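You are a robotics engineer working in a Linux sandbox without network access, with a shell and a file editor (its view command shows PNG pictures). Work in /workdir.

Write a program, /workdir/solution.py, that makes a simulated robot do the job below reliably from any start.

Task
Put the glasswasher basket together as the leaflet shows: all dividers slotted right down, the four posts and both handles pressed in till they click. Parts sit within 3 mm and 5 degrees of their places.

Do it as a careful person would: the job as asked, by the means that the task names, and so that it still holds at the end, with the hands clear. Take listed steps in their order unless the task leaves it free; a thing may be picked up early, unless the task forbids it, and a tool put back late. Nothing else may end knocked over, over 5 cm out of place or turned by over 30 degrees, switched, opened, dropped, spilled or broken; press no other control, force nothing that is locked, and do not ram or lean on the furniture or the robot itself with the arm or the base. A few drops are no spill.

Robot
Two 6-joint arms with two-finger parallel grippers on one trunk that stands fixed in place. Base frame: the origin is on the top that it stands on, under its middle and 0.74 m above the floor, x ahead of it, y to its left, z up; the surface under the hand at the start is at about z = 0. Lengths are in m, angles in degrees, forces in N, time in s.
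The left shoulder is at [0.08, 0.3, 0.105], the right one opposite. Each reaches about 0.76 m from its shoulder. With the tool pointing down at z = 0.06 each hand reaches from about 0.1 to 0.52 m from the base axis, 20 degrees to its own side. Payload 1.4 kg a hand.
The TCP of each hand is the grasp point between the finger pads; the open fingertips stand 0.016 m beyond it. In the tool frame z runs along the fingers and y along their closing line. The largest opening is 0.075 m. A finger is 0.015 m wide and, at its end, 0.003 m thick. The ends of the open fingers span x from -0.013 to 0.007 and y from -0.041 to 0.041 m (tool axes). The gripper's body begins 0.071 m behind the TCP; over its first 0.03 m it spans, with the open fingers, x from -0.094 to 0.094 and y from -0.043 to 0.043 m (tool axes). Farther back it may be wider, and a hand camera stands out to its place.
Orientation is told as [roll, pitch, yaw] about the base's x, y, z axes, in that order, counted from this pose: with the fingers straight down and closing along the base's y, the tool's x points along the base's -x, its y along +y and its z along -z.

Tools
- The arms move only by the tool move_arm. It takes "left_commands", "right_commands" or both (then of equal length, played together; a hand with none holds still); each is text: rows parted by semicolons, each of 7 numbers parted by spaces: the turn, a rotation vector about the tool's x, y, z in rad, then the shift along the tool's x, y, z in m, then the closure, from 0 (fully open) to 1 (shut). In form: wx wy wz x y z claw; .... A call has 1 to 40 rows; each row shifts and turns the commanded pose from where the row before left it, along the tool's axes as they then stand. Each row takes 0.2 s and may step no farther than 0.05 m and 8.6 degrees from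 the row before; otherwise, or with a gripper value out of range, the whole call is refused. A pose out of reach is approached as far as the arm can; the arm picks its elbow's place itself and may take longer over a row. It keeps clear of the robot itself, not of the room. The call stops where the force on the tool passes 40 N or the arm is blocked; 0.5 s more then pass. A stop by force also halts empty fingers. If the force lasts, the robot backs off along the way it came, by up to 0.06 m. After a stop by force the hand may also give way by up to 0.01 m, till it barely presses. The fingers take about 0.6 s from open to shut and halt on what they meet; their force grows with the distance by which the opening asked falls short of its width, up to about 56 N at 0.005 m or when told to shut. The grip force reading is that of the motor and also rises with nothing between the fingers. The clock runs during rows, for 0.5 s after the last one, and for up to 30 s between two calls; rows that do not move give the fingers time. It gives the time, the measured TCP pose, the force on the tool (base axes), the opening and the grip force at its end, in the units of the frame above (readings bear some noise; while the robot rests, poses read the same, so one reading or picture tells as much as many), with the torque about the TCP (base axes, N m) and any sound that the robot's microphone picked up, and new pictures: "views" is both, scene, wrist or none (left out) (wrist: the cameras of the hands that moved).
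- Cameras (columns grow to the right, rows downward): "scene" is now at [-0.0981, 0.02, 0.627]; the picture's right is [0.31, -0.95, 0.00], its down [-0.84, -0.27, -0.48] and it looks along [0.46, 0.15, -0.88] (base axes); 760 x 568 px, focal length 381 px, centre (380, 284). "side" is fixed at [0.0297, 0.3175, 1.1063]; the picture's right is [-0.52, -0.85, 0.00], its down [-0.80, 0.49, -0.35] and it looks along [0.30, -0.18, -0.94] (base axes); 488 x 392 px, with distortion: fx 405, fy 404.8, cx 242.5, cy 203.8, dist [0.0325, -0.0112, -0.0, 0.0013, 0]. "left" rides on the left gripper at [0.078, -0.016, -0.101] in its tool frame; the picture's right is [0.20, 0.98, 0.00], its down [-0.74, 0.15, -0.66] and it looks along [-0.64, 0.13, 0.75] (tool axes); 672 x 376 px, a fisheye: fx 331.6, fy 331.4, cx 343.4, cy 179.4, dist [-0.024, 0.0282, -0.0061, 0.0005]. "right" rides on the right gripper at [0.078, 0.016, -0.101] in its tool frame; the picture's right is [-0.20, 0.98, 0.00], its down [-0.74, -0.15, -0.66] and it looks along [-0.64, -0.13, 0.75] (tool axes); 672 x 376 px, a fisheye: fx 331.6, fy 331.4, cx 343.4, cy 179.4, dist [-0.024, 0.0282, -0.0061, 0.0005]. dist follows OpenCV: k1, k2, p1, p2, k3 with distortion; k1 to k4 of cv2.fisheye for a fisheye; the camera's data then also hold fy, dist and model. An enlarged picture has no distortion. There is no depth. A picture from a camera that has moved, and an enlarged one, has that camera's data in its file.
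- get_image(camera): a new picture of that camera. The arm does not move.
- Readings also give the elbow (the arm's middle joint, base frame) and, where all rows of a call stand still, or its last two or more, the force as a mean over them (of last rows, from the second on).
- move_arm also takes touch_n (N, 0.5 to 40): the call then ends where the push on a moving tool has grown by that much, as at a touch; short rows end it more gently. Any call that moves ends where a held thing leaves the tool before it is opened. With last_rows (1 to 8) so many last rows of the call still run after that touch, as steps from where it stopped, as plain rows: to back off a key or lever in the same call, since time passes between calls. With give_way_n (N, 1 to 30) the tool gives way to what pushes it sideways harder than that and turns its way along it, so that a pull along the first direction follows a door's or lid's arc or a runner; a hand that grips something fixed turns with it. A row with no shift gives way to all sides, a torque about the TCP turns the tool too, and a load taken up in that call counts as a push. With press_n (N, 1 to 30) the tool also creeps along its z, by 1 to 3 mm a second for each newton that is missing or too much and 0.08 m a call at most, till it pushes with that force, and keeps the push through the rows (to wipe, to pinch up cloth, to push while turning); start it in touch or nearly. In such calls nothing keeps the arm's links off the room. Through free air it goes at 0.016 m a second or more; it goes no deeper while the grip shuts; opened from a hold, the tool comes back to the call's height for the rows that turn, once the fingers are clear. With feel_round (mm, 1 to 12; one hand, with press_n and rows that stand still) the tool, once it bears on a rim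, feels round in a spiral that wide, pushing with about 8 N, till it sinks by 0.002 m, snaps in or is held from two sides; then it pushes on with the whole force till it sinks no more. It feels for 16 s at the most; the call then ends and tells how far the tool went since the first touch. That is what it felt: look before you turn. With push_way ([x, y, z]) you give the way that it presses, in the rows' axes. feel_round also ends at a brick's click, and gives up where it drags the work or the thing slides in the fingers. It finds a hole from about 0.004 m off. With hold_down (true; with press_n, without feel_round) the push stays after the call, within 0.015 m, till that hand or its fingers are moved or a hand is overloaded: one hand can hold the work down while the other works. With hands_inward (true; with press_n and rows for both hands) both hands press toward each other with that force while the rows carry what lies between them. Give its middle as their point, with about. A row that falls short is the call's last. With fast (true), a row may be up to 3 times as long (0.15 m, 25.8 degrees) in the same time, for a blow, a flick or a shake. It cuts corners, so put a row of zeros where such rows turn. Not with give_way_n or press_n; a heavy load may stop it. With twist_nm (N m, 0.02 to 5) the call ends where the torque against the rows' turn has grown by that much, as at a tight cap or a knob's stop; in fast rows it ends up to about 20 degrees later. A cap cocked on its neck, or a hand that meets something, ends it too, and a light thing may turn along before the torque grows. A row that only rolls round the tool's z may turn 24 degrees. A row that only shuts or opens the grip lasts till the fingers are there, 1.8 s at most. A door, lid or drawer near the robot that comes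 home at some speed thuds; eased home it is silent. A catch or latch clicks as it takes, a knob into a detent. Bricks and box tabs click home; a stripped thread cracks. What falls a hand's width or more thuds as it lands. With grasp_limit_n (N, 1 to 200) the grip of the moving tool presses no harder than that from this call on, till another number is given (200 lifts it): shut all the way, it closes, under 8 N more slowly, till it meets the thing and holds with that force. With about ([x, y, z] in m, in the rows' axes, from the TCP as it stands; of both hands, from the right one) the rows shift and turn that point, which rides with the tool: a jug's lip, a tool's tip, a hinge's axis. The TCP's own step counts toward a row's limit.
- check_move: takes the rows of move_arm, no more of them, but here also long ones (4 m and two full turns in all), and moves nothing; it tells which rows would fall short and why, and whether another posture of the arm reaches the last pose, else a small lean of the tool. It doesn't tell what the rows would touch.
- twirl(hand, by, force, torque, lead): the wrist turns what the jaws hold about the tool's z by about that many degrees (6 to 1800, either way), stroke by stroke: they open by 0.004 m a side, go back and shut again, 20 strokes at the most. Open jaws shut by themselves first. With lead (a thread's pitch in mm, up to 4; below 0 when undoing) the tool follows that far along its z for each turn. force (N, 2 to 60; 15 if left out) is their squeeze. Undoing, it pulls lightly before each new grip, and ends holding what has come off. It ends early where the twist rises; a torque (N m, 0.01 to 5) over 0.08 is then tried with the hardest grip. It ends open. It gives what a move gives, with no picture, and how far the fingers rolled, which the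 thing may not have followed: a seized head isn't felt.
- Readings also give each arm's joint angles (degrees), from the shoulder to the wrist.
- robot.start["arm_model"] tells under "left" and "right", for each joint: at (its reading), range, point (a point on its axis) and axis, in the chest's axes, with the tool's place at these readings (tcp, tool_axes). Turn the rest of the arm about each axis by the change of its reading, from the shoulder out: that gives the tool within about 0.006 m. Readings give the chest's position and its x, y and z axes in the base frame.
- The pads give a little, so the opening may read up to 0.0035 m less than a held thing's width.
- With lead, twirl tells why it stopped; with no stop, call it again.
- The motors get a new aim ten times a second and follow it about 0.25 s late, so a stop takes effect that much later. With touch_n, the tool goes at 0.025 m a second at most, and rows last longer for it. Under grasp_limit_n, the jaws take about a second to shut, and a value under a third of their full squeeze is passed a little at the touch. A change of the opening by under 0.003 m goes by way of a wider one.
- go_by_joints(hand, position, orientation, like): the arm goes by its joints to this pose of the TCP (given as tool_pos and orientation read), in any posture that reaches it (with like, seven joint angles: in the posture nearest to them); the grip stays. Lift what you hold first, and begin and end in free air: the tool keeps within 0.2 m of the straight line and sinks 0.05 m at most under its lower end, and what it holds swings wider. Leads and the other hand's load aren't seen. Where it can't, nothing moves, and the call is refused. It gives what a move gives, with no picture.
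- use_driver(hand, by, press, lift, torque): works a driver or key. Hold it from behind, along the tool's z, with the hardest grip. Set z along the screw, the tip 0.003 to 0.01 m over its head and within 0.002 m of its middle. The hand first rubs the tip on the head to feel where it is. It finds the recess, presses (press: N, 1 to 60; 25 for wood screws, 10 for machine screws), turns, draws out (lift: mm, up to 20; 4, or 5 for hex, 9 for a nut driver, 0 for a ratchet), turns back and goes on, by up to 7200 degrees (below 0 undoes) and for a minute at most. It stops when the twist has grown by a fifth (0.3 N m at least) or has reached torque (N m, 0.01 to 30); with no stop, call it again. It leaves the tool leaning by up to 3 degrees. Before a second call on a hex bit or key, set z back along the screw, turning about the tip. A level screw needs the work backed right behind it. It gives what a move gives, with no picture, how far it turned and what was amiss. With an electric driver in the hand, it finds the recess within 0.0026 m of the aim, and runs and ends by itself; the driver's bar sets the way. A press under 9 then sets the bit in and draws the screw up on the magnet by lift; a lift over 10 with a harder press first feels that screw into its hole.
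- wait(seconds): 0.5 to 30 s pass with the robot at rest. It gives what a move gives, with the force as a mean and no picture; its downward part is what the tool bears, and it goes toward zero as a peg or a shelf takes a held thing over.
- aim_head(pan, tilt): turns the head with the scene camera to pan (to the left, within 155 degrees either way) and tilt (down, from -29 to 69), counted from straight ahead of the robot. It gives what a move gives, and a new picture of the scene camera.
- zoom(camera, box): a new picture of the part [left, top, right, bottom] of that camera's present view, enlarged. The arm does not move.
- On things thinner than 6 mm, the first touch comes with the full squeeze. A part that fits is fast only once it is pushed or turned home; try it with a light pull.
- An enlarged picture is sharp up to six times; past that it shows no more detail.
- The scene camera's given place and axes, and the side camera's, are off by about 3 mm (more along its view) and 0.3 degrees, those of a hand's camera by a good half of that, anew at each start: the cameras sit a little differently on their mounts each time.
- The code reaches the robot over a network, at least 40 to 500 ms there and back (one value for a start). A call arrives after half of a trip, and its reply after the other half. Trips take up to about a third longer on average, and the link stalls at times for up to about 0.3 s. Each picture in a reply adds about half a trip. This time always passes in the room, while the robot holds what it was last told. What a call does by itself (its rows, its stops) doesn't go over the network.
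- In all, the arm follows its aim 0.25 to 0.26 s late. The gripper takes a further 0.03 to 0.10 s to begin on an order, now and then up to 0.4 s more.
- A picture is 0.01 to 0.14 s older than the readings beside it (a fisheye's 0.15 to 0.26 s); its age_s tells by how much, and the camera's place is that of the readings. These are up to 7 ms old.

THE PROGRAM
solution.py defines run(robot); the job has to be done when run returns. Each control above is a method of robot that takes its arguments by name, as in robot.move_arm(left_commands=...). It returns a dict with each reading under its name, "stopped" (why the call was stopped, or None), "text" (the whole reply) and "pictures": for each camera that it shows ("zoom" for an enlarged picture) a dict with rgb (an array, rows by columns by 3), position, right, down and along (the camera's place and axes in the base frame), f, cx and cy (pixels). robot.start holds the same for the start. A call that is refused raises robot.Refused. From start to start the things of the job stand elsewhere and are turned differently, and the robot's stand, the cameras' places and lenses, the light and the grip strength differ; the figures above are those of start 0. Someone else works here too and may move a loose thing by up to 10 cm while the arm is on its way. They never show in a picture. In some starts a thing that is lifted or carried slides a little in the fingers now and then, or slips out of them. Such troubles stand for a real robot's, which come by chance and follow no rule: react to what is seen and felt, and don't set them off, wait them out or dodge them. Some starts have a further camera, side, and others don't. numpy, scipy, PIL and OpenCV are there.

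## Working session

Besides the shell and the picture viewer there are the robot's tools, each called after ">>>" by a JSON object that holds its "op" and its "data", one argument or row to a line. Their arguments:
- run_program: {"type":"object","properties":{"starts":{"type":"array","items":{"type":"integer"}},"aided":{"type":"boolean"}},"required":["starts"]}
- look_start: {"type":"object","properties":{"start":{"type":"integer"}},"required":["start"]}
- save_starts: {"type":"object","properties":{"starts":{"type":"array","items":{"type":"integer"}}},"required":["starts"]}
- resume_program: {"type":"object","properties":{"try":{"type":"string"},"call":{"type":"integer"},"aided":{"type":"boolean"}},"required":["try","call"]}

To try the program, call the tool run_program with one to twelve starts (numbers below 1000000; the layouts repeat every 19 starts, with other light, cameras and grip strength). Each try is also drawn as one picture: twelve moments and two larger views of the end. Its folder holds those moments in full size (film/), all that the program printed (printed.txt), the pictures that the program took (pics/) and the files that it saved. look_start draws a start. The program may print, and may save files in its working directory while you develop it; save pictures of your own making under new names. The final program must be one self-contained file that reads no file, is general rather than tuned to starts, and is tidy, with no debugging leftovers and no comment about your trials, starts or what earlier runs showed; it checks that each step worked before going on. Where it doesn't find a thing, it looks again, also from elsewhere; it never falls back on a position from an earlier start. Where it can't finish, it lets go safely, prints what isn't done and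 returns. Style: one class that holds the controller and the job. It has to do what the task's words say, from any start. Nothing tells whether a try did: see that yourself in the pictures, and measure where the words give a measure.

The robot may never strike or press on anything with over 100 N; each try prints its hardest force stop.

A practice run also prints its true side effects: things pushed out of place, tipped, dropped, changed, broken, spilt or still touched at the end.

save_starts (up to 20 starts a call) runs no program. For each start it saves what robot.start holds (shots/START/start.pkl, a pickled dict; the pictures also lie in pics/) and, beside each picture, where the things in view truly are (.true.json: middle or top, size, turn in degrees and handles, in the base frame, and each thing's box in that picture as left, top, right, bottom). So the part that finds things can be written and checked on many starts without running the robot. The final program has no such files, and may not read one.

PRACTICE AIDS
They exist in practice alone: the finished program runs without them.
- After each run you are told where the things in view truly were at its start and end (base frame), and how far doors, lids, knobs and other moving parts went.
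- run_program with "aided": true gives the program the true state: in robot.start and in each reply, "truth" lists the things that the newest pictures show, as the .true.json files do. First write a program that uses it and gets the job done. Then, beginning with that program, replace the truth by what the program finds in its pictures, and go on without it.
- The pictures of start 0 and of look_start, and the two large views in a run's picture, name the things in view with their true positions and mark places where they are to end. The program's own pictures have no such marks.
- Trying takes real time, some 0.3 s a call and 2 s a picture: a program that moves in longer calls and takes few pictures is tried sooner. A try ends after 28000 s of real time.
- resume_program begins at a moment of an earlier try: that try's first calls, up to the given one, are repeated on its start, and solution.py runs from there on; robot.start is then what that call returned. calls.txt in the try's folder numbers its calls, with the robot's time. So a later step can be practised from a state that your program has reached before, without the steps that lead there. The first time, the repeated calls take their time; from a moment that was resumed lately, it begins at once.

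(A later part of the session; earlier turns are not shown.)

View /workdir/tmp/a.png

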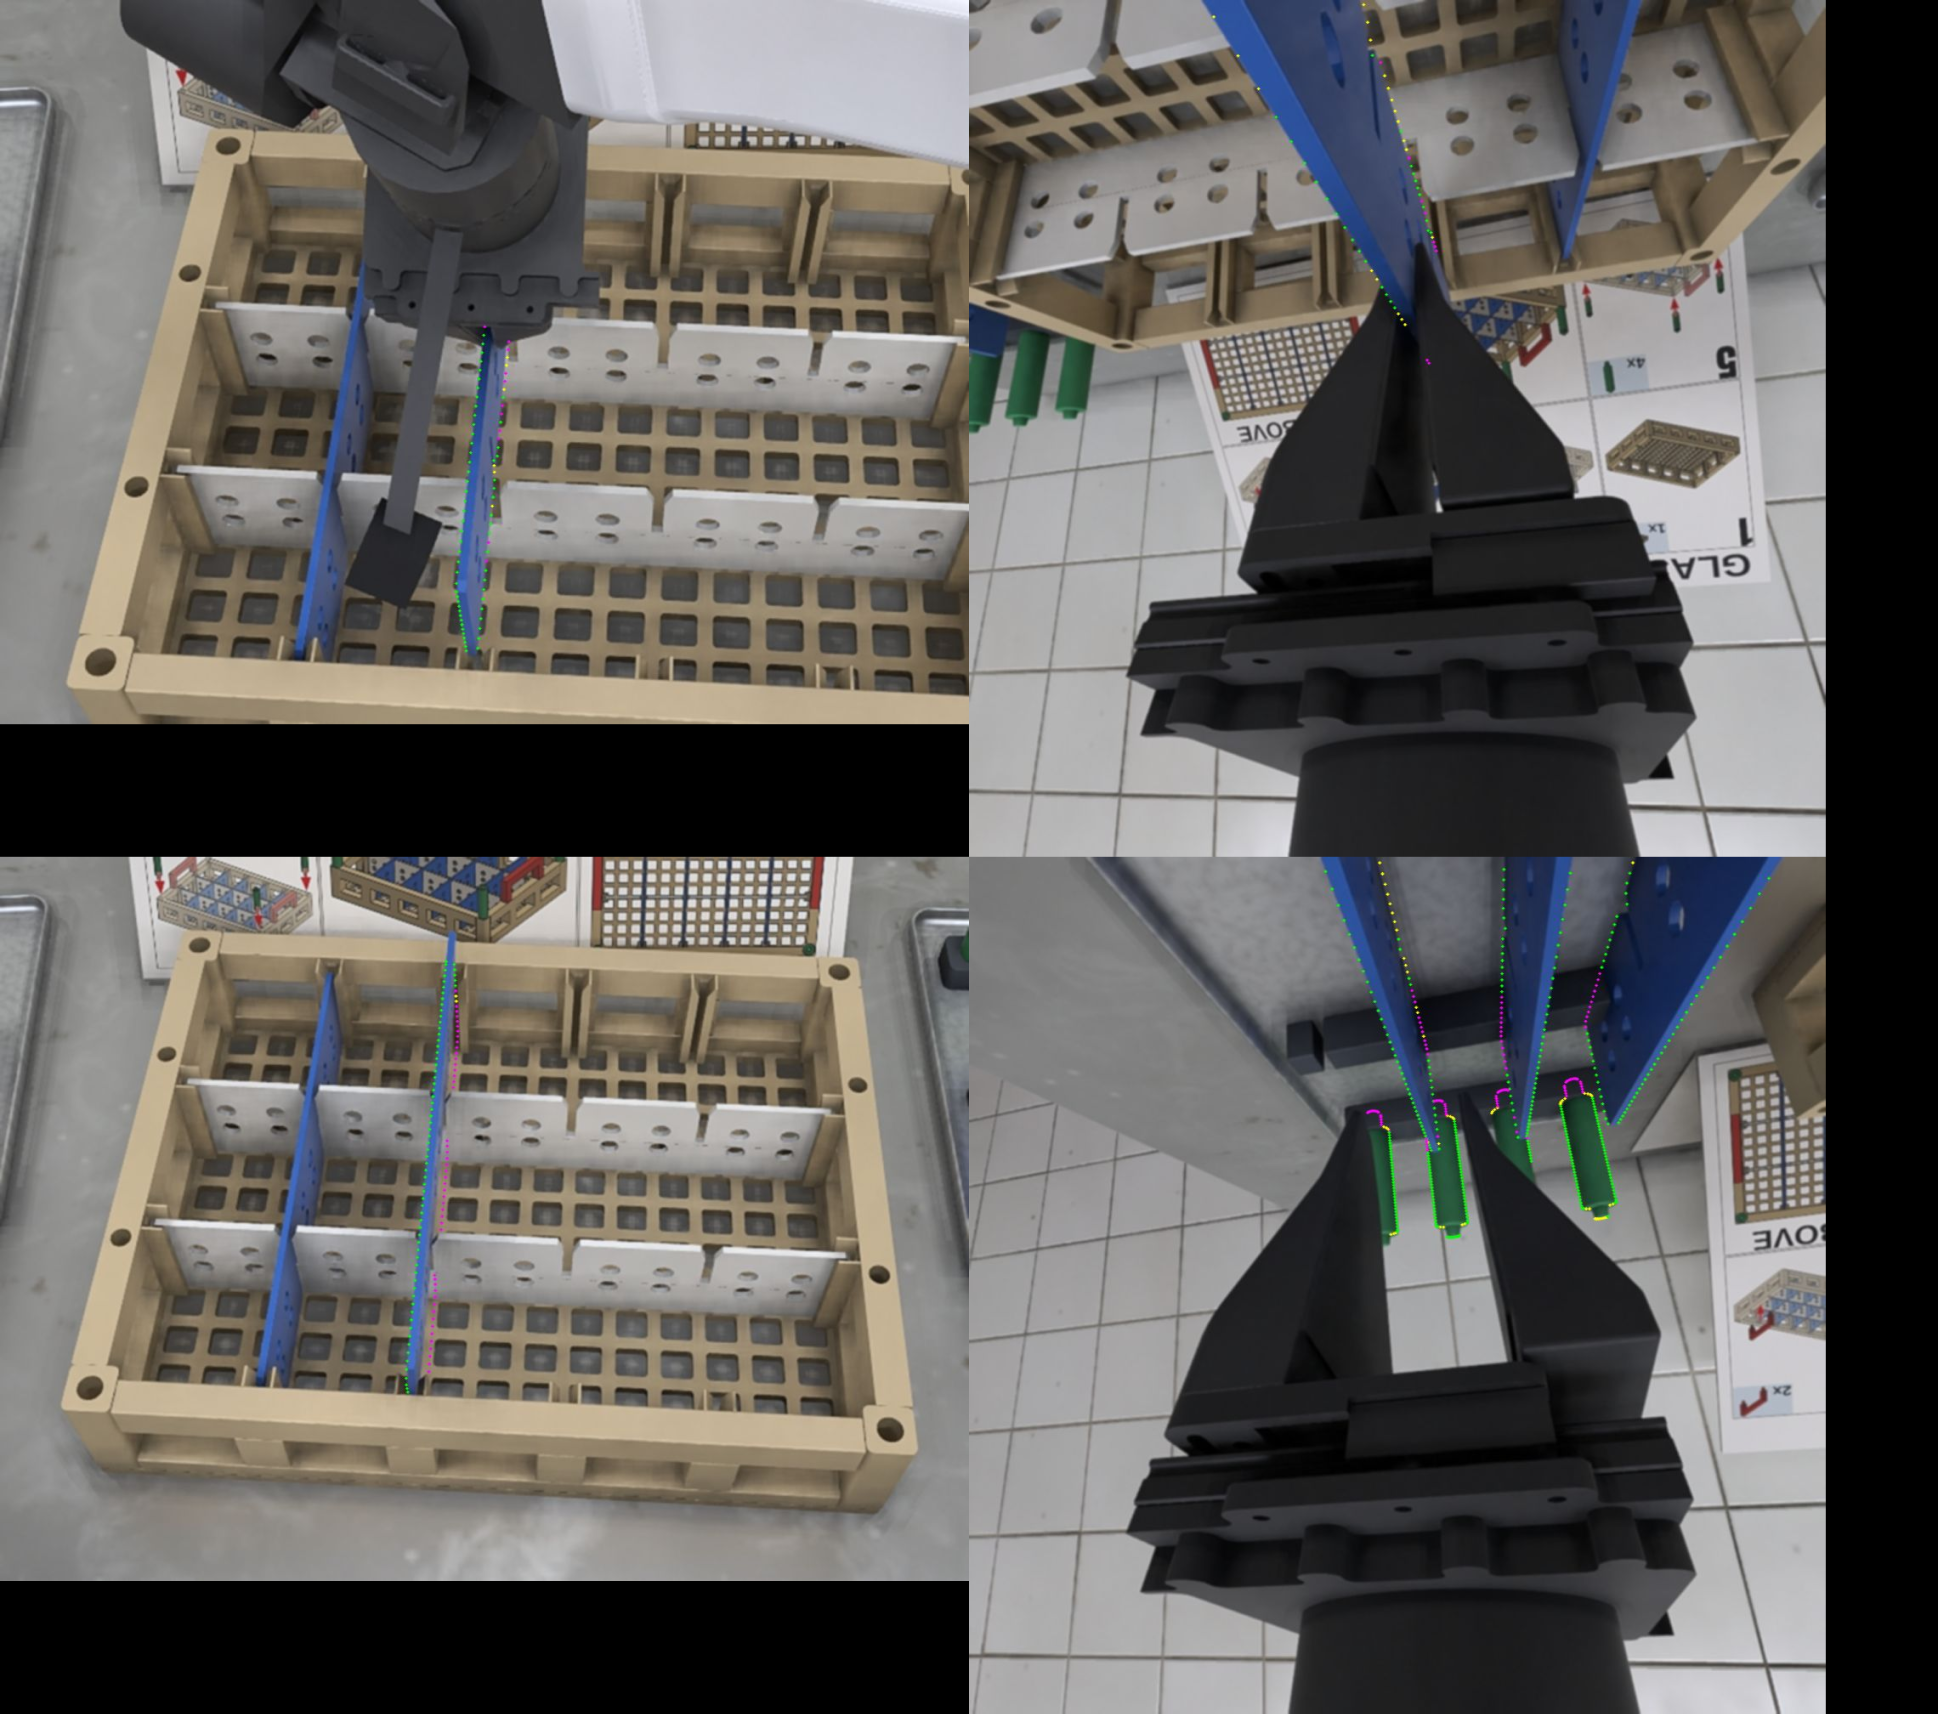

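```bash
cd /workdir && cat src/a_geometry.py src/b_shapes.py
```

```text
"""Puts the glasswasher basket together: long dividers, cross dividers, handles, posts.

Things are found by their colour and measured by fitting the edges of their known shapes to
pictures.  The same fits tell where each hand truly is, which its readings do not.  A part
that no single arm can both fetch and fit is passed from hand to hand.  Poses are 4 x 4
matrices in metres; the drawings of the shapes are in millimetres.
"""
from itertools import product
from types import SimpleNamespace as Record

import cv2
import numpy as np
from scipy.spatial.distance import cdist
from scipy.spatial.transform import Rotation

MM = 1e-3
DEG = np.pi / 180
X, Y, Z = np.eye(3)
SIGNS = (-1, 1)


# ---------------------------------------------------------------- poses

def unit(v):
    return v / (np.linalg.norm(v, axis=-1, keepdims=True) + 1e-12)


def dot(a, b):
    return (a * b).sum(-1)


def pose(place=(0, 0, 0), turn=(0, 0, 0)):
    """Pose, or array of poses, from a place and a rotation vector."""
    place, turn = np.broadcast_arrays(np.array(place, float), np.array(turn, float))
    T = np.zeros(place.shape[:-1] + (4, 4))
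    rotations = Rotation.from_rotvec(turn.reshape(-1, 3).copy()).as_matrix()
    T[..., :3, :3] = rotations.reshape(place.shape + (3,))
    T[..., :3, 3] = place
    T[..., 3, 3] = 1
    return T


def turn_of(T):
    return Rotation.from_matrix(T[..., :3, :3]).as_rotvec()


def frame(place, axes):
    return pose(place, Rotation.from_matrix(np.transpose(axes)).as_rotvec())


def apply(T, points):
    return np.asarray(points) @ np.swapaxes(T[..., :3, :3], -1, -2) + (
        T[:3, 3] if T.ndim == 2 else T[..., None, :3, 3])


def flat(x, y, z=0, yaw=0):
    return pose(np.multiply((x, y, z), MM), yaw * DEG * Z)


def between(A, B, step, angle=6 * DEG):
    """Poses on the straight way from A to B, without A."""
    shift, turn = (inv(A) @ B)[:3, 3], turn_of(inv(A) @ B)
    count = int(max(np.linalg.norm(shift) / step, np.linalg.norm(turn) / angle)) + 1
    share = np.arange(1, count + 1)[:, None] / count
    return list(A @ pose(share * shift, share * turn))


inv = np.linalg.inv
HAND_DOWN = pose(turn=np.pi * Y)


# ---------------------------------------------------------------- shapes
# An edge sample holds its place, its direction, the normals of the two faces that meet in it
# and the radius by which it is rounded.  A box holds its middle and its half sizes.

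def along(corners, step):
    """Places and directions along an anticlockwise outline."""
    corners = np.array(corners, float)
    samples = []
    for a, b in zip(corners, np.roll(corners, -1, 0)):
        count = round(np.linalg.norm(b - a) / step)
        samples += [np.r_[a + (b - a) * (i + .5) / count, unit(b - a)] for i in range(count)]
    return np.array(samples)


def round_hole(x, y, radius, count):
    angle = (np.arange(count) + .5) * 2 * np.pi / count
    cos, sin = np.cos(angle), np.sin(angle)
    return np.c_[x + radius * cos, y + radius * sin, sin, -cos]


def rectangle(x, y, half_x, half_y):
    return [(x + a * half_x, y + b * half_y) for a, b in ((-1, -1), (1, -1), (1, 1), (-1, 1))]


def mirrored(half):
    return half + [(-x, z) for x, z in half[::-1]]


def plate(outline, holes, half, rounding=0):
    """Edges and inside test of an upright plate."""
    s = np.vstack([along(outline, 4)] + [round_hole(*hole, 8) for hole in holes])
    zero = np.zeros(len(s))
    out = np.c_[s[:, 3], zero, -s[:, 2]]
    edges = [np.c_[np.c_[s[:, 0], zero + side * (half - rounding), s[:, 1]] - rounding * out,
                   s[:, 2], zero, s[:, 3], out, zero, zero + side, zero, zero + rounding]
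             for side in SIGNS]
    mask = np.zeros((400, 1600), np.uint8)
    cv2.fillPoly(mask, [np.int32(np.array(outline) * 4 + (800, 40))], 1)
    for x, z, radius in holes:
        cv2.circle(mask, (int(x * 4 + 800), int(z * 4 + 40)), int(radius * 4), 0, -1)

    def inside(p):
        column = np.clip(p[..., 0] * 4 + 800.5, 0, 1599).astype(int)
        row = np.clip(p[..., 2] * 4 + 40.5, 0, 399).astype(int)
        return (mask[row, column] > 0) & (np.abs(p[..., 1]) < half)
    return np.vstack(edges), inside


def turned(profile, x=0):
    """Edges and inside test of an upright round thing; the profile lists (radius, height)."""
    profile = np.array(profile, float)
    steps = np.diff(profile, axis=0)
    normals = unit(steps[:, ::-1] * (1, -1))
    edges = []
    for cos, sin, *_ in round_hole(0, 0, 1, 24):
        plane = np.array([(cos, sin, 0), Z])
        edges += [np.r_[x * X + corner @ plane, -sin, cos, 0, a @ plane, b @ plane, 0]
                  for corner, a, b in zip(profile[1:], normals, normals[1:])
                  if a[0] * b[1] > a[1] * b[0]]
    for (radius, low), (flare, height) in zip(profile, steps):
        if flare == 0:
            edges += [np.r_[x, 0, z, Z, a, np.cross(Z, a), radius]
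                      for z in np.arange(low + 1, low + height, 2) for a in (X, Y, -X, -Y)]

    def inside(p):
        heights = profile[:, 1] + 1e-6 * np.arange(len(profile))
        return np.hypot(p[..., 0] - x, p[..., 1]) < np.interp(p[..., 2], heights, profile[:, 0])
    return np.array(edges), inside


def shape(name, colour, bodies, boxes, spots, **more):
    """Spots are places on the thing that show its colour."""
    edges = np.vstack([edges for edges, _ in bodies])
    edges[:, [0, 1, 2, 12]] *= MM
    return Record(name=name, colour=colour, edges=edges, boxes=np.array(boxes) * MM,
                  inside=[inside for _, inside in bodies if inside],
                  spots=np.array(spots) * MM, **more)


def part(name, colour, bodies, boxes, spots, thickness, holds, tilts, turns, **more):
    """A part with its grips (poses of the hand on it), its symmetries and balls that fill it."""
    grips = [flat(x, 0, z) @ pose(turn=-tilt * DEG * Y) @ HAND_DOWN
             for (x, z), tilt in product(holds, tilts)]
    balls = []
    for x, _, z, half_x, half_y, half_z in boxes:
        spread = [np.linspace(-1, 1, int(half / 12) + 2) * max(half - half_y, 0)
                  for half in (half_x, half_z)]
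        balls += [(x + a, 0, z + b, half_y) for a, b in product(*spread)]
    return shape(name, colour, bodies, boxes, spots, thickness=thickness * MM,
                 grips=np.array(grips), balls=np.unique(balls, axis=0) * MM,
                 turns=np.array([flat(0, 0, 0, 360 * i / turns) for i in range(turns)]), **more)


def divider(name, colour, half, slots, slots_up, cells, holds):
    notch = [(-5.5, 0), (-2.4, 7), (-2.4, 30), (2.4, 30), (2.4, 7), (5.5, 0)]
    cuts = [(slot + x, z) for slot in slots for x, z in notch]
    end = [(half - 2.7, 0), (half, 57), (half - 3, 60)]
    outline = end + [(x, 60 - z) for x, z in cuts[::-1]] if slots_up else cuts + end
    holes = [(cell + x, z, 5) for cell in cells for x in (-13, 13) for z in (22, 38)]
    spots = [(x, 0, z) for x in np.linspace(6 - half, half - 6, 5) for z in (12, 55)]
    return part(name, colour, [plate(mirrored(outline), holes, 2)], [(0, 0, 30, half, 2, 30)],
                spots, 4, [(x, 53) for x in holds], range(0, 51, 10), 2, pins=[], entry=66 * MM)


def handle():
    outline = mirrored([(47, 52), (47, 16), (63, 16), (63, 66)])
    pin = [(0, 0), (3.2, 0), (4.3, 2), (4.3, 16), (0, 16)]
    bodies = [plate(outline, [], 7, 1.5)] + [turned(pin, side * 54.7) for side in SIGNS]
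    boxes = [(0, 0, 59, 63, 7, 7)] + [(side * 55, 0, 33, 8, 7, 33) for side in SIGNS]
    spots = [(x, 0, z) for x in (-57, 57) for z in (35, 61)] + [(x, 0, 61) for x in (-20, 20)]
    return part('handle', 'red', bodies, boxes, spots, 14,
                [(x, 61) for x in range(-54, 55, 9)], range(0, 61, 10), 2,
                pins=[-54.7 * MM * X, 54.7 * MM * X], entry=16 * MM)


def post():
    profile = [(0, 0), (4, 0), (5.2, 2), (5.2, 14), (10, 14), (10, 84), (5, 84), (3.8, 92), (0, 92)]
    return part('post', 'green', [turned(profile)], [(0, 0, 46, 10, 10, 46)],
                [(0, 0, z) for z in (30, 55, 80)], 20,
                [(0, z) for z in (46, 61, 76)], range(10, 61, 10), 24,
                pins=[0 * X], entry=14 * MM)


def basket():
    """The edges of the basket are those of the faces that look up."""
    outer, inner = along(rectangle(0, 0, 184.3, 141.6), 6), along(rectangle(0, 0, 168.2, 125.95), 6)
    rim = np.vstack([outer, inner * (1, 1, -1, -1)])
    rim = rim[(np.abs(rim[:, 0]) < 158) | (np.abs(rim[:, 1]) < 116)]
    sockets = np.vstack([round_hole(a * x, b * y, radius, 16) for a, b in product(SIGNS, SIGNS)
                         for x, y, radius in ((173, 130.72, 5.47), (176, 54.7, 4.6))])
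    floor = np.vstack([along(rectangle((i - 7) * 22.4, (j - 5.5) * 20.96, 7.82, 7.33), 15)
                       for i, j in product(range(15), range(12))]) * (1, 1, -1, -1)
    edges = [(x, y, z, dx, dy, 0, dy, -dx, 0, 0, 0, 1, 0)
             for samples, z in ((rim, 71.7), (sockets, 72), (floor, 6.4)) for x, y, dx, dy in samples]
    boxes = []
    for side in SIGNS:
        boxes += [(0, side * 134, 36, 184, 7.5, 35), (side * 176, 0, 36, 7.5, 141, 35)]
        boxes += [(x, side * 121, 38, 7, 5, 32) for x in (-100.8, -33.6, 33.6, 100.8)]
        boxes += [(side * 163, y, 38, 5, 7, 32) for y in (-42, 42)]
    spots = [(x, y, z) for x, y, *_ in along(rectangle(0, 0, 178, 136), 45) for z in (10, 72)]
    return shape('basket', 'beige', [(np.array(edges), None)], boxes, spots)


BASKET, HANDLE, POST = basket(), handle(), post()
LONG = divider('long divider', 'white', 167, (33.6, 100.8), True, (-133.5, -67.2, 0, 67.2, 133.5),
               (-125, -80, -55, -15, 0, 15, 55, 80, 125))
CROSS = divider('cross divider', 'blue', 123.5, (42,), False, (-83.5, 0, 83.5),
                (-85, -65, -18, 0, 18, 65, 85))

# The leaflet's steps, each with the places of its parts in the basket.
STEPS = [(LONG, [flat(0, y, 6.4) for y in (-42, 42)]),
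         (CROSS, [flat(x, 0, 6.4, 90) for x in (-100.8, -33.6, 33.6, 100.8)]),
         (HANDLE, [flat(x, 0, 56, 90) for x in (-176, 176)]),
         (POST, [flat(a * 173, b * 130.72, 58) for a, b in product(SIGNS, SIGNS)])]

# How the racks of the two pans hold the parts.
ROW = (-67.5, -22.5, 22.5, 67.5)
RACKS = [[(LONG, flat(0, y, 4)) for y in (-65, -15)] + [(HANDLE, flat(x, 55, 6)) for x in (-85, 85)],
         [(CROSS, flat(-43, y, 4)) for y in ROW] + [(POST, flat(140, y, 6)) for y in ROW]]
PAN = Record(boxes=np.array([(0, 0, 12, 185, 100, 12)]) * MM)
```

```bash
cd /workdir && cat src/c_vision.py src/d_arms.py
```

```text
# ---------------------------------------------------------------- pictures
# A group is a list of (shape, pose) that move as one.  A view is an undistorted picture with
# its camera, and with the things (a group) and balls that may hide something in it.

def camera_pose(picture):
    return frame(picture['position'], [picture['right'], picture['down'], picture['along']])


def white_balance(rgb):
    """Channel gains that make the commonest near-grey tone grey."""
    pixels = rgb[::4, ::4].reshape(-1, 3).astype(float)
    pixels = pixels[(pixels.min(1) > 50) & (pixels.max(1) < 245)]
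    tones = pixels / pixels.mean(1, keepdims=True)
    grey = np.ones(3)
    for share in (60, 40, 30):
        off = np.linalg.norm(tones - grey, axis=1)
        grey = np.median(tones[off <= np.percentile(off, share)], axis=0)
    return np.float32(1 / grey)


def tint(rgb, colour):
    """How well pixels show a colour; from about 1 up they do."""
    r, g, b = np.moveaxis(rgb, -1, 0)
    light = (r + g + b) / 3 + 12
    if colour == 'beige':
        redness = (r - g) / light
        return np.minimum(((r + g) / 2 - b) / light / .12,
                          np.minimum(redness / .06 + 1.6, (.36 - redness) / .1))
    if colour == 'white':
        return np.minimum(2 - np.ptp(rgb, axis=-1) / light / .14, light / 100)
    if colour == 'red':
        return (r - np.maximum(g, b)) / light / .5
    if colour == 'green':
        return (g - np.maximum(r, b)) / light / .18
    return (b - np.maximum(r, g)) / light / .3


def project(view, points):
    local = apply(inv(view.pose), points)
    return local[..., :2] / np.maximum(local[..., 2:], MM) * view.focal + view.centre, local


def placed(T, group):
    return [(thing, T @ local) for thing, local in group]


def corners_of(group):
    signs = np.array(list(product(SIGNS, repeat=3)))
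    return np.vstack([apply(T, box[:3] + signs * box[3:]) for thing, T in group for box in thing.boxes])


def hidden(points, eye, things=(), balls=()):
    """Which points have a thing or a ball between them and the eye."""
    result = np.zeros(len(points), bool)
    for thing, T in things:
        start = apply(inv(T), points)
        ray = (apply(inv(T), eye) - start + 1e-12)[:, None]
        low, high = ((thing.boxes[:, :3] + side * thing.boxes[:, 3:] - start[:, None]) / ray
                     for side in SIGNS)
        enter, leave = np.minimum(low, high).max(2), np.maximum(low, high).min(2)
        result |= ((enter < leave) & (enter > 0) & (enter < 1)).any(1)
    if len(balls):
        middles, reach = balls[:, :3] - eye, np.linalg.norm(points - eye, axis=1)
        depth = unit(points - eye) @ middles.T
        near = dot(middles, middles) - depth ** 2 < balls[:, 3] ** 2
        result |= (near & (depth > .04) & (depth < reach[:, None])).any(1)
    return result


def outline(thing, eye):
    """Place, direction and outward side of the edges that bound a thing as seen from the eye."""
    edges = thing.edges
    sight = unit(eye - edges[:, :3])
    a, b = dot(sight, edges[:, 6:9]), dot(sight, edges[:, 9:12])
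    if thing is BASKET:
        edges = edges[(b > .15) & ~hidden(edges[:, :3], eye, [(thing, pose())])]
        return edges[:, :3], edges[:, 3:6], edges[:, 6:9]
    edges, sight, a, b = (values[a * b < 0] for values in (edges, sight, a, b))
    out = unit(np.abs(b)[:, None] * edges[:, 6:9] + np.abs(a)[:, None] * edges[:, 9:12])
    points = edges[:, :3] + edges[:, 12:] * out
    steps = np.outer(SIGNS, np.geomspace(.8, 130, 26)).reshape(-1, 1)
    rays = (points / MM + .6 * out)[:, None] + steps * sight[:, None]
    free = ~np.any([inside(rays).any(1) for inside in thing.inside], axis=0)
    return points[free], edges[free, 3:6], out[free]


def visible_edges(group, T, view):
    """The outlines that a view shows of a group at T, in the group's own frame."""
    eye, rows = view.pose[:3, 3], []
    for index, (thing, local) in enumerate(group):
        points, direction, out = outline(thing, apply(inv(T @ local), eye))
        others = view.things + placed(T, group[:index] + group[index + 1:])
        free = ~hidden(apply(T @ local, points), eye, others, view.balls)
        telling = (points[:, 2] > .05) | (thing is not BASKET)
        rows.append(np.c_[apply(local, points), direction @ local[:3, :3].T, out @ local[:3, :3].T,
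                          np.full(len(points), index), telling][free])
    return np.vstack(rows)


def match_edges(group, edges, T, view, width):
    """Looks across each edge, up to width away, for the border of its thing's colour."""
    pixels, local = project(view, apply(T, edges[:, :3]))
    tangent, outward = (project(view, apply(T, edges[:, :3] + 1e-4 * edges[:, i:i + 3]))[0] - pixels
                        for i in (3, 6))
    tangent = unit(tangent)
    normal = tangent[:, ::-1] * (-1, 1)
    spread = dot(outward, normal)
    limit = np.array(view.image.shape[1::-1]) - 4
    seen = (local[:, 2] > .02) & ((pixels > 3) & (pixels < limit)).all(1) & (np.abs(spread) > .04)
    normal = (normal * np.sign(spread)[:, None])[seen]
    edges, pixels, tangent = edges[seen], pixels[seen], tangent[seen]
    reach = np.clip(width * view.focal / local[seen, 2], 2, 24)
    match = Record(points=edges[:, :3], normal=normal, pixels=pixels, reach=reach,
                   owner=edges[:, 9].astype(int), telling=edges[:, 10] > 0, found=reach < 0)
    if not len(edges):
        return match
    offsets = np.arange(-2 * int(reach.max()) - 5, 2 * int(reach.max()) + 6) / 2
    across = pixels[:, None] + offsets[:, None] * normal[:, None]
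    profile = sum(cv2.remap(view.image, np.float32(across + step * tangent[:, None]), None,
                            cv2.INTER_CUBIC, borderMode=cv2.BORDER_REPLICATE) for step in (-.7, .7)) / 2
    change = profile[:, 4:-2] - profile[:, 2:-4]
    slope = np.sqrt(np.einsum('ijk,ijk->ij', change, change))
    offsets = offsets[3:-3]
    peak = (slope > np.roll(slope, 1, 1)) & (slope >= np.roll(slope, -1, 1)) & (slope > 4)
    peak &= np.abs(offsets) <= reach[:, None]
    peak[:, [0, -1]] = False
    row, column = np.nonzero(peak)
    inside, outside = profile[row, column], profile[row, column + 6]
    merit = np.sqrt(np.minimum(slope[row, column], 40)) * np.exp(-(offsets[column] / reach[row]) ** 2)
    for index, (thing, _) in enumerate(group):
        own = match.owner[row] == index
        within = tint(inside[own], thing.colour)
        if thing is BASKET:
            merit[own] *= (within > .7) & ((inside[own] - outside[own]) @ (.5, .5, -1) > 0)
        else:
            merit[own] *= (within > .8) * np.where(tint(outside[own], thing.colour) < .8 * within, 1, .4)
    score = np.zeros_like(slope)
    score[row, column] = merit
    best = np.maximum(score.argmax(1), 1)
    a, b, c = (slope[np.arange(len(best)), best + i] for i in (-1, 0, 1))
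    offset = offsets[best] + np.clip((a - c) / np.minimum(a - 2 * b + c, -1e-6), -1, 1) / 4
    match.pixels, match.found = pixels + offset[:, None] * normal, score.max(1) > 0
    return match


def refine(group, views, guess, axes, sigma, state, widths):
    """Moves a group from the guess till its edges lie on those in the views.

    The state is a turn and a shift in the frame axes; sigma tells how large they may be.
    """
    rest = inv(axes) @ guess
    weight = np.diag(1 / np.square(sigma))
    T = axes @ pose(state[3:], state[:3]) @ rest
    for stage, width in enumerate(widths):
        if stage in (0, len(widths) - 2):
            edges = [visible_edges(group, T, view) for view in views]
        matches = [match_edges(group, e, T, view, width * MM) for e, view in zip(edges, views)]
        for _ in range(3):
            matrix, vector = weight.copy(), weight @ state
            for view, m in zip(views, matches):
                points = apply(T, m.points)
                pixels, local = project(view, points)
                depth = np.maximum(local[:, 2:], MM)
                m.error = dot(pixels - m.pixels, m.normal)
                pull = np.c_[m.normal, -dot(m.normal, local[:, :2] / depth)] * view.focal / depth
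                pull = pull @ view.pose[:3, :3].T @ axes[:3, :3]
                slopes = np.c_[np.cross(apply(inv(axes), points) - state[3:], pull), pull]
                trust = m.found / (1 + (4 * m.error / m.reach) ** 2) / np.maximum(1, m.reach / 3) ** 2
                matrix += slopes.T @ (slopes * trust[:, None])
                vector += slopes.T @ (trust * m.error)
            state = state - np.linalg.solve(matrix, vector)
            T = axes @ pose(state[3:], state[:3]) @ rest
    hit, owner = np.hstack([np.array([m.found & (np.abs(m.error) < 1), m.owner])[:, m.telling]
                            for m in matches])
    seen = np.bincount(owner, minlength=len(group))
    return Record(pose=T, state=state, seen=seen, quality=hit.sum() / max(len(hit), 25),
                  qualities=np.bincount(owner, hit, len(group)) / np.maximum(seen, 1),
                  matches=matches, matrix=matrix)


def fit(group, views, guess, turn, shift, axes=None, enough=.6, tries=8):
    """Best of several refinements; turn (degrees) and shift (mm) are the doubt of the guess."""
    axes = guess if axes is None else axes
    sigma = np.r_[np.ones(3) * turn * DEG, np.ones(3) * shift * MM]
    random = np.random.default_rng(0)
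    best = refine(group, views, guess, axes, sigma, np.zeros(6), (8, 5, 3, 1.5, 1))
    for attempt in range(tries):
        if best.quality >= enough:
            break
        start = random.normal(size=6) * sigma * .8 + best.state * (attempt % 2)
        other = refine(group, views, guess, axes, sigma, start, (8, 5, 3, 1.5, 1))
        best = max(best, other, key=lambda result: result.quality)
    return best


def search(group, view, count=4):
    """The likeliest poses on the table for a group, judged by where its colours show."""
    cell, border = .005, 45
    xs, ys = np.arange(-.3, 1.15, cell), np.arange(-1, 1.1, cell)
    ground = np.stack(np.meshgrid(xs, ys, [0], indexing='ij'), -1)[:, :, 0]
    covered = np.ones(view.image.shape[:2], np.float32)
    if view.things:
        hull = cv2.convexHull(np.int32(project(view, corners_of(view.things))[0]))
        cv2.fillConvexPoly(covered, hull, 0)
    layers, spots = {}, []
    for thing, local in group:
        for x, y, z in apply(local, thing.spots):
            key = thing.colour, round(z, 3)
            if key not in layers:
                mask = np.clip(2 * tint(view.image, thing.colour) - 1, 0, 1) * covered
                layer = cv2.remap(mask, np.float32(project(view, ground + z * Z)[0]), None, cv2.INTER_LINEAR)
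                layers[key] = cv2.GaussianBlur(layer, (0, 0), .7) * (.1 if thing.colour == 'white' else 1)
            spots.append((layers[key], complex(x, y) / cell))
    peaks = []
    for yaw in np.arange(0, 360, 3) * DEG:
        score = np.zeros((len(xs) - 2 * border, len(ys) - 2 * border), np.float32)
        for layer, spot in spots:
            spot = spot * np.exp(1j * yaw) + border * (1 + 1j)
            score += layer[round(spot.real):, round(spot.imag):][:score.shape[0], :score.shape[1]]
        i, j = np.unravel_index(score.argmax(), score.shape)
        peaks.append((score[i, j], pose(ground[i + border, j + border], yaw * Z)))
    chosen = []
    for _, T in sorted(peaks, key=lambda peak: -peak[0]):
        if len(chosen) < count and all(np.abs(T - other).max() > .08 for other in chosen):
            chosen.append(T)
    return chosen


# ---------------------------------------------------------------- arms

JOINTS = [0, 1, 3, 4, 5, 6]


def arm_geometry(start, side):
    model = start['arm_model'][side]
    chest = frame(start['chest position'], start['chest axes'])
    arm = Record(side=side, sign=1 if side == 'left' else -1,
                 at=np.radians(model['at'])[JOINTS], limits=np.radians(model['range'])[JOINTS],
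                 points=apply(chest, np.array(model['point'])[JOINTS]),
                 axes=unit(np.array(model['axis'])[JOINTS]) @ chest[:3, :3].T,
                 tool=chest @ frame(model['tcp'], model['tool_axes']))
    base, shoulder, elbow, cuff, wrist, roll = arm.points
    arm.wrist = wrist + arm.axes[4] * dot(roll - wrist, arm.axes[4])
    motor = unit(wrist - arm.wrist)
    links = [(0, base * (1, 1, .5), shoulder, 2, .06), (1, shoulder, elbow, 5, .045),
             (2, elbow, cuff, 5, .045), (3, cuff, arm.wrist, 2, .042),
             (3, arm.wrist + .05 * motor, arm.wrist + .075 * motor, 2, .04)]
    arm.links = [(link, np.c_[np.linspace(a, b, count), [radius] * count])
                 for link, a, b, count, radius in links]
    return arm


def link_poses(arm, q):
    T = pose(turn=(q - arm.at)[..., None] * arm.axes)
    T[..., :3, 3] = arm.points - (T[..., :3, :3] @ arm.points[..., None])[..., 0]
    for i in range(1, 6):
        T[..., i, :, :] = T[..., i - 1, :, :] @ T[..., i, :, :]
    return T


def tool_at(arm, q):
    return link_poses(arm, q)[..., 5, :, :] @ arm.tool


def jacobian(arm, q):
    """Shift and turn of the tool for a turn of each joint."""
    links = link_poses(arm, q)
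    axes = (links[:, :3, :3] @ arm.axes[..., None])[..., 0]
    points = apply(links, arm.points[:, None])[:, 0]
    return np.c_[np.cross(axes, (links[5] @ arm.tool)[:3, 3] - points), axes].T


def joints_for(arm, tools):
    """Joint angles, with the elbow up, for tool poses; nan where they are too far away."""
    def in_plane(vector, normal):
        return dot(vector, np.cross(normal, Z)) - 1j * vector[..., 2]

    motion = tools @ inv(arm.tool)
    rotation = motion[..., :3, :3]
    base, shoulder, elbow, cuff = arm.points[:4]
    pitch_axis, swing_axis, roll_axis = arm.axes[3:]
    wrist = rotation @ arm.wrist + motion[..., :3, 3] - base
    normal = unit(np.cross(Z, wrist))
    roll = rotation @ roll_axis
    swing = unit(np.cross(normal, roll))
    root, upper, fore, neck, ahead = in_plane(np.array(
        [shoulder - base, elbow - shoulder, cuff - elbow, arm.wrist - cuff, swing_axis]), pitch_axis)
    pitch = in_plane(swing, normal) / ahead
    span = in_plane(wrist, normal) - root - neck * pitch
    bend = (np.abs(span) ** 2 - abs(upper) ** 2 - abs(fore) ** 2) / (2 * abs(upper * fore))
    bend = np.arccos(np.where(np.abs(bend) < .97, bend, np.nan)) - np.angle(fore / upper)
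    lean = np.angle(span) - np.angle(upper + fore * np.exp(1j * bend))
    own = (swing[..., None, :] @ rotation)[..., 0, :]
    q = arm.at + np.stack([
        np.arctan2(np.cross(pitch_axis, normal) @ arm.axes[0], normal @ pitch_axis),
        lean, bend, np.angle(pitch) - lean - bend,
        np.arccos(np.clip(dot(normal, roll), -1, 1)) - np.arccos(dot(pitch_axis, roll_axis)),
        np.arctan2(np.cross(own, swing_axis) @ roll_axis, own @ swing_axis)], -1)
    return (q + np.pi) % (2 * np.pi) - np.pi


def slack(arm, q):
    """Degrees left to the nearest joint limit, or to having the wrist over the base."""
    room = np.minimum(q - arm.limits[:, 0], arm.limits[:, 1] - q) / DEG
    room[..., 4] -= 12
    links = link_poses(arm, np.nan_to_num(q))
    wrist = apply(links[..., 3, :, :], [arm.wrist])[..., 0, :] - arm.points[0]
    ahead = dot(wrist, links[..., 0, :3, :3] @ np.cross(arm.axes[1], Z))
    return np.nan_to_num(np.minimum(room.min(-1), (ahead - .05) * 300), nan=-99)


def hand_balls(sign, opening):
    """Balls (place, radius) that fill a gripper and its camera, in the tool's frame."""
    balls = []
    for z, far, count in ((14, -5, 4), (9, -12, 4), (3, -19, 4), (-6, -29, 5),
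                          (-17, -43, 5), (-31, -64, 5), (-46, -90, 6)):
        radius = 1.5 + .18 * (16 - z)
        balls += [(x, side * (opening / MM / 2 + radius), z, radius) for side in SIGNS
                  for x in np.linspace(8 - radius, far + radius, count)]
    balls += [(x, y, -71, 15) for x in (-79, -55, -30, -6) for y in (-29, 0, 29)]
    balls += [(-44, 0, z, 31) for z in (-105, -135)] + [(-78, 0, -96, 19)]
    balls += [(x, -sign * 12, -115, 9) for x in (0, 20, 40, 60)] + [(86, -sign * 16, -111, 18)]
    return np.array(balls) * MM


def carried(T, balls):
    places = apply(T, balls[:, :3])
    return np.concatenate([places, np.broadcast_to(balls[:, 3:], places.shape[:-1] + (1,))], -1)


def link_balls(arm, q):
    links = link_poses(arm, q)
    return np.concatenate([carried(links[..., i, :, :], balls) for i, balls in arm.links], -2)


def gap(balls, others):
    """Least distance from each set of balls to one other set."""
    every = balls.reshape(-1, 4)
    apart = (cdist(every[:, :3], others[:, :3]) - others[:, 3]).min(1) - every[:, 3]
    return apart.reshape(balls.shape[:-1]).min(-1)


def clearance(balls, things):
    """Least distance from each set of balls to the table and the things, up to 5 cm."""
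    every = np.float32(balls.reshape(-1, 4))
    room = np.minimum(every[:, 2] - every[:, 3], .05)
    for thing, T in things:
        local = apply(np.float32(inv(T)), every[:, :3])
        low = (thing.boxes[:, :3] - thing.boxes[:, 3:]).min(0) - .05
        high = (thing.boxes[:, :3] + thing.boxes[:, 3:]).max(0) + .05
        near = np.flatnonzero(np.maximum(low - local, local - high).max(1) < every[:, 3])
        beyond = np.abs(local[near, None] - thing.boxes[:, :3]) - thing.boxes[:, 3:]
        apart = np.linalg.norm(np.maximum(beyond, 0), axis=2) + np.minimum(beyond.max(2), 0)
        room[near] = np.minimum(room[near], apart.min(1) - every[near, 3])
    return room.reshape(balls.shape[:-1]).min(-1)


def corrected(arm, tools, sense=1):
    """True poses of the hand for poses as read (sense 1), or the other way round (sense -1)."""
    wrist = link_poses(arm, np.nan_to_num(joints_for(arm, tools)))[..., 4, :3, :3]
    result = pose(turn=sense * wrist @ arm.twist) @ tools
    result[..., :3, 3] = tools[..., :3, 3] + sense * arm.offset
    return result
```

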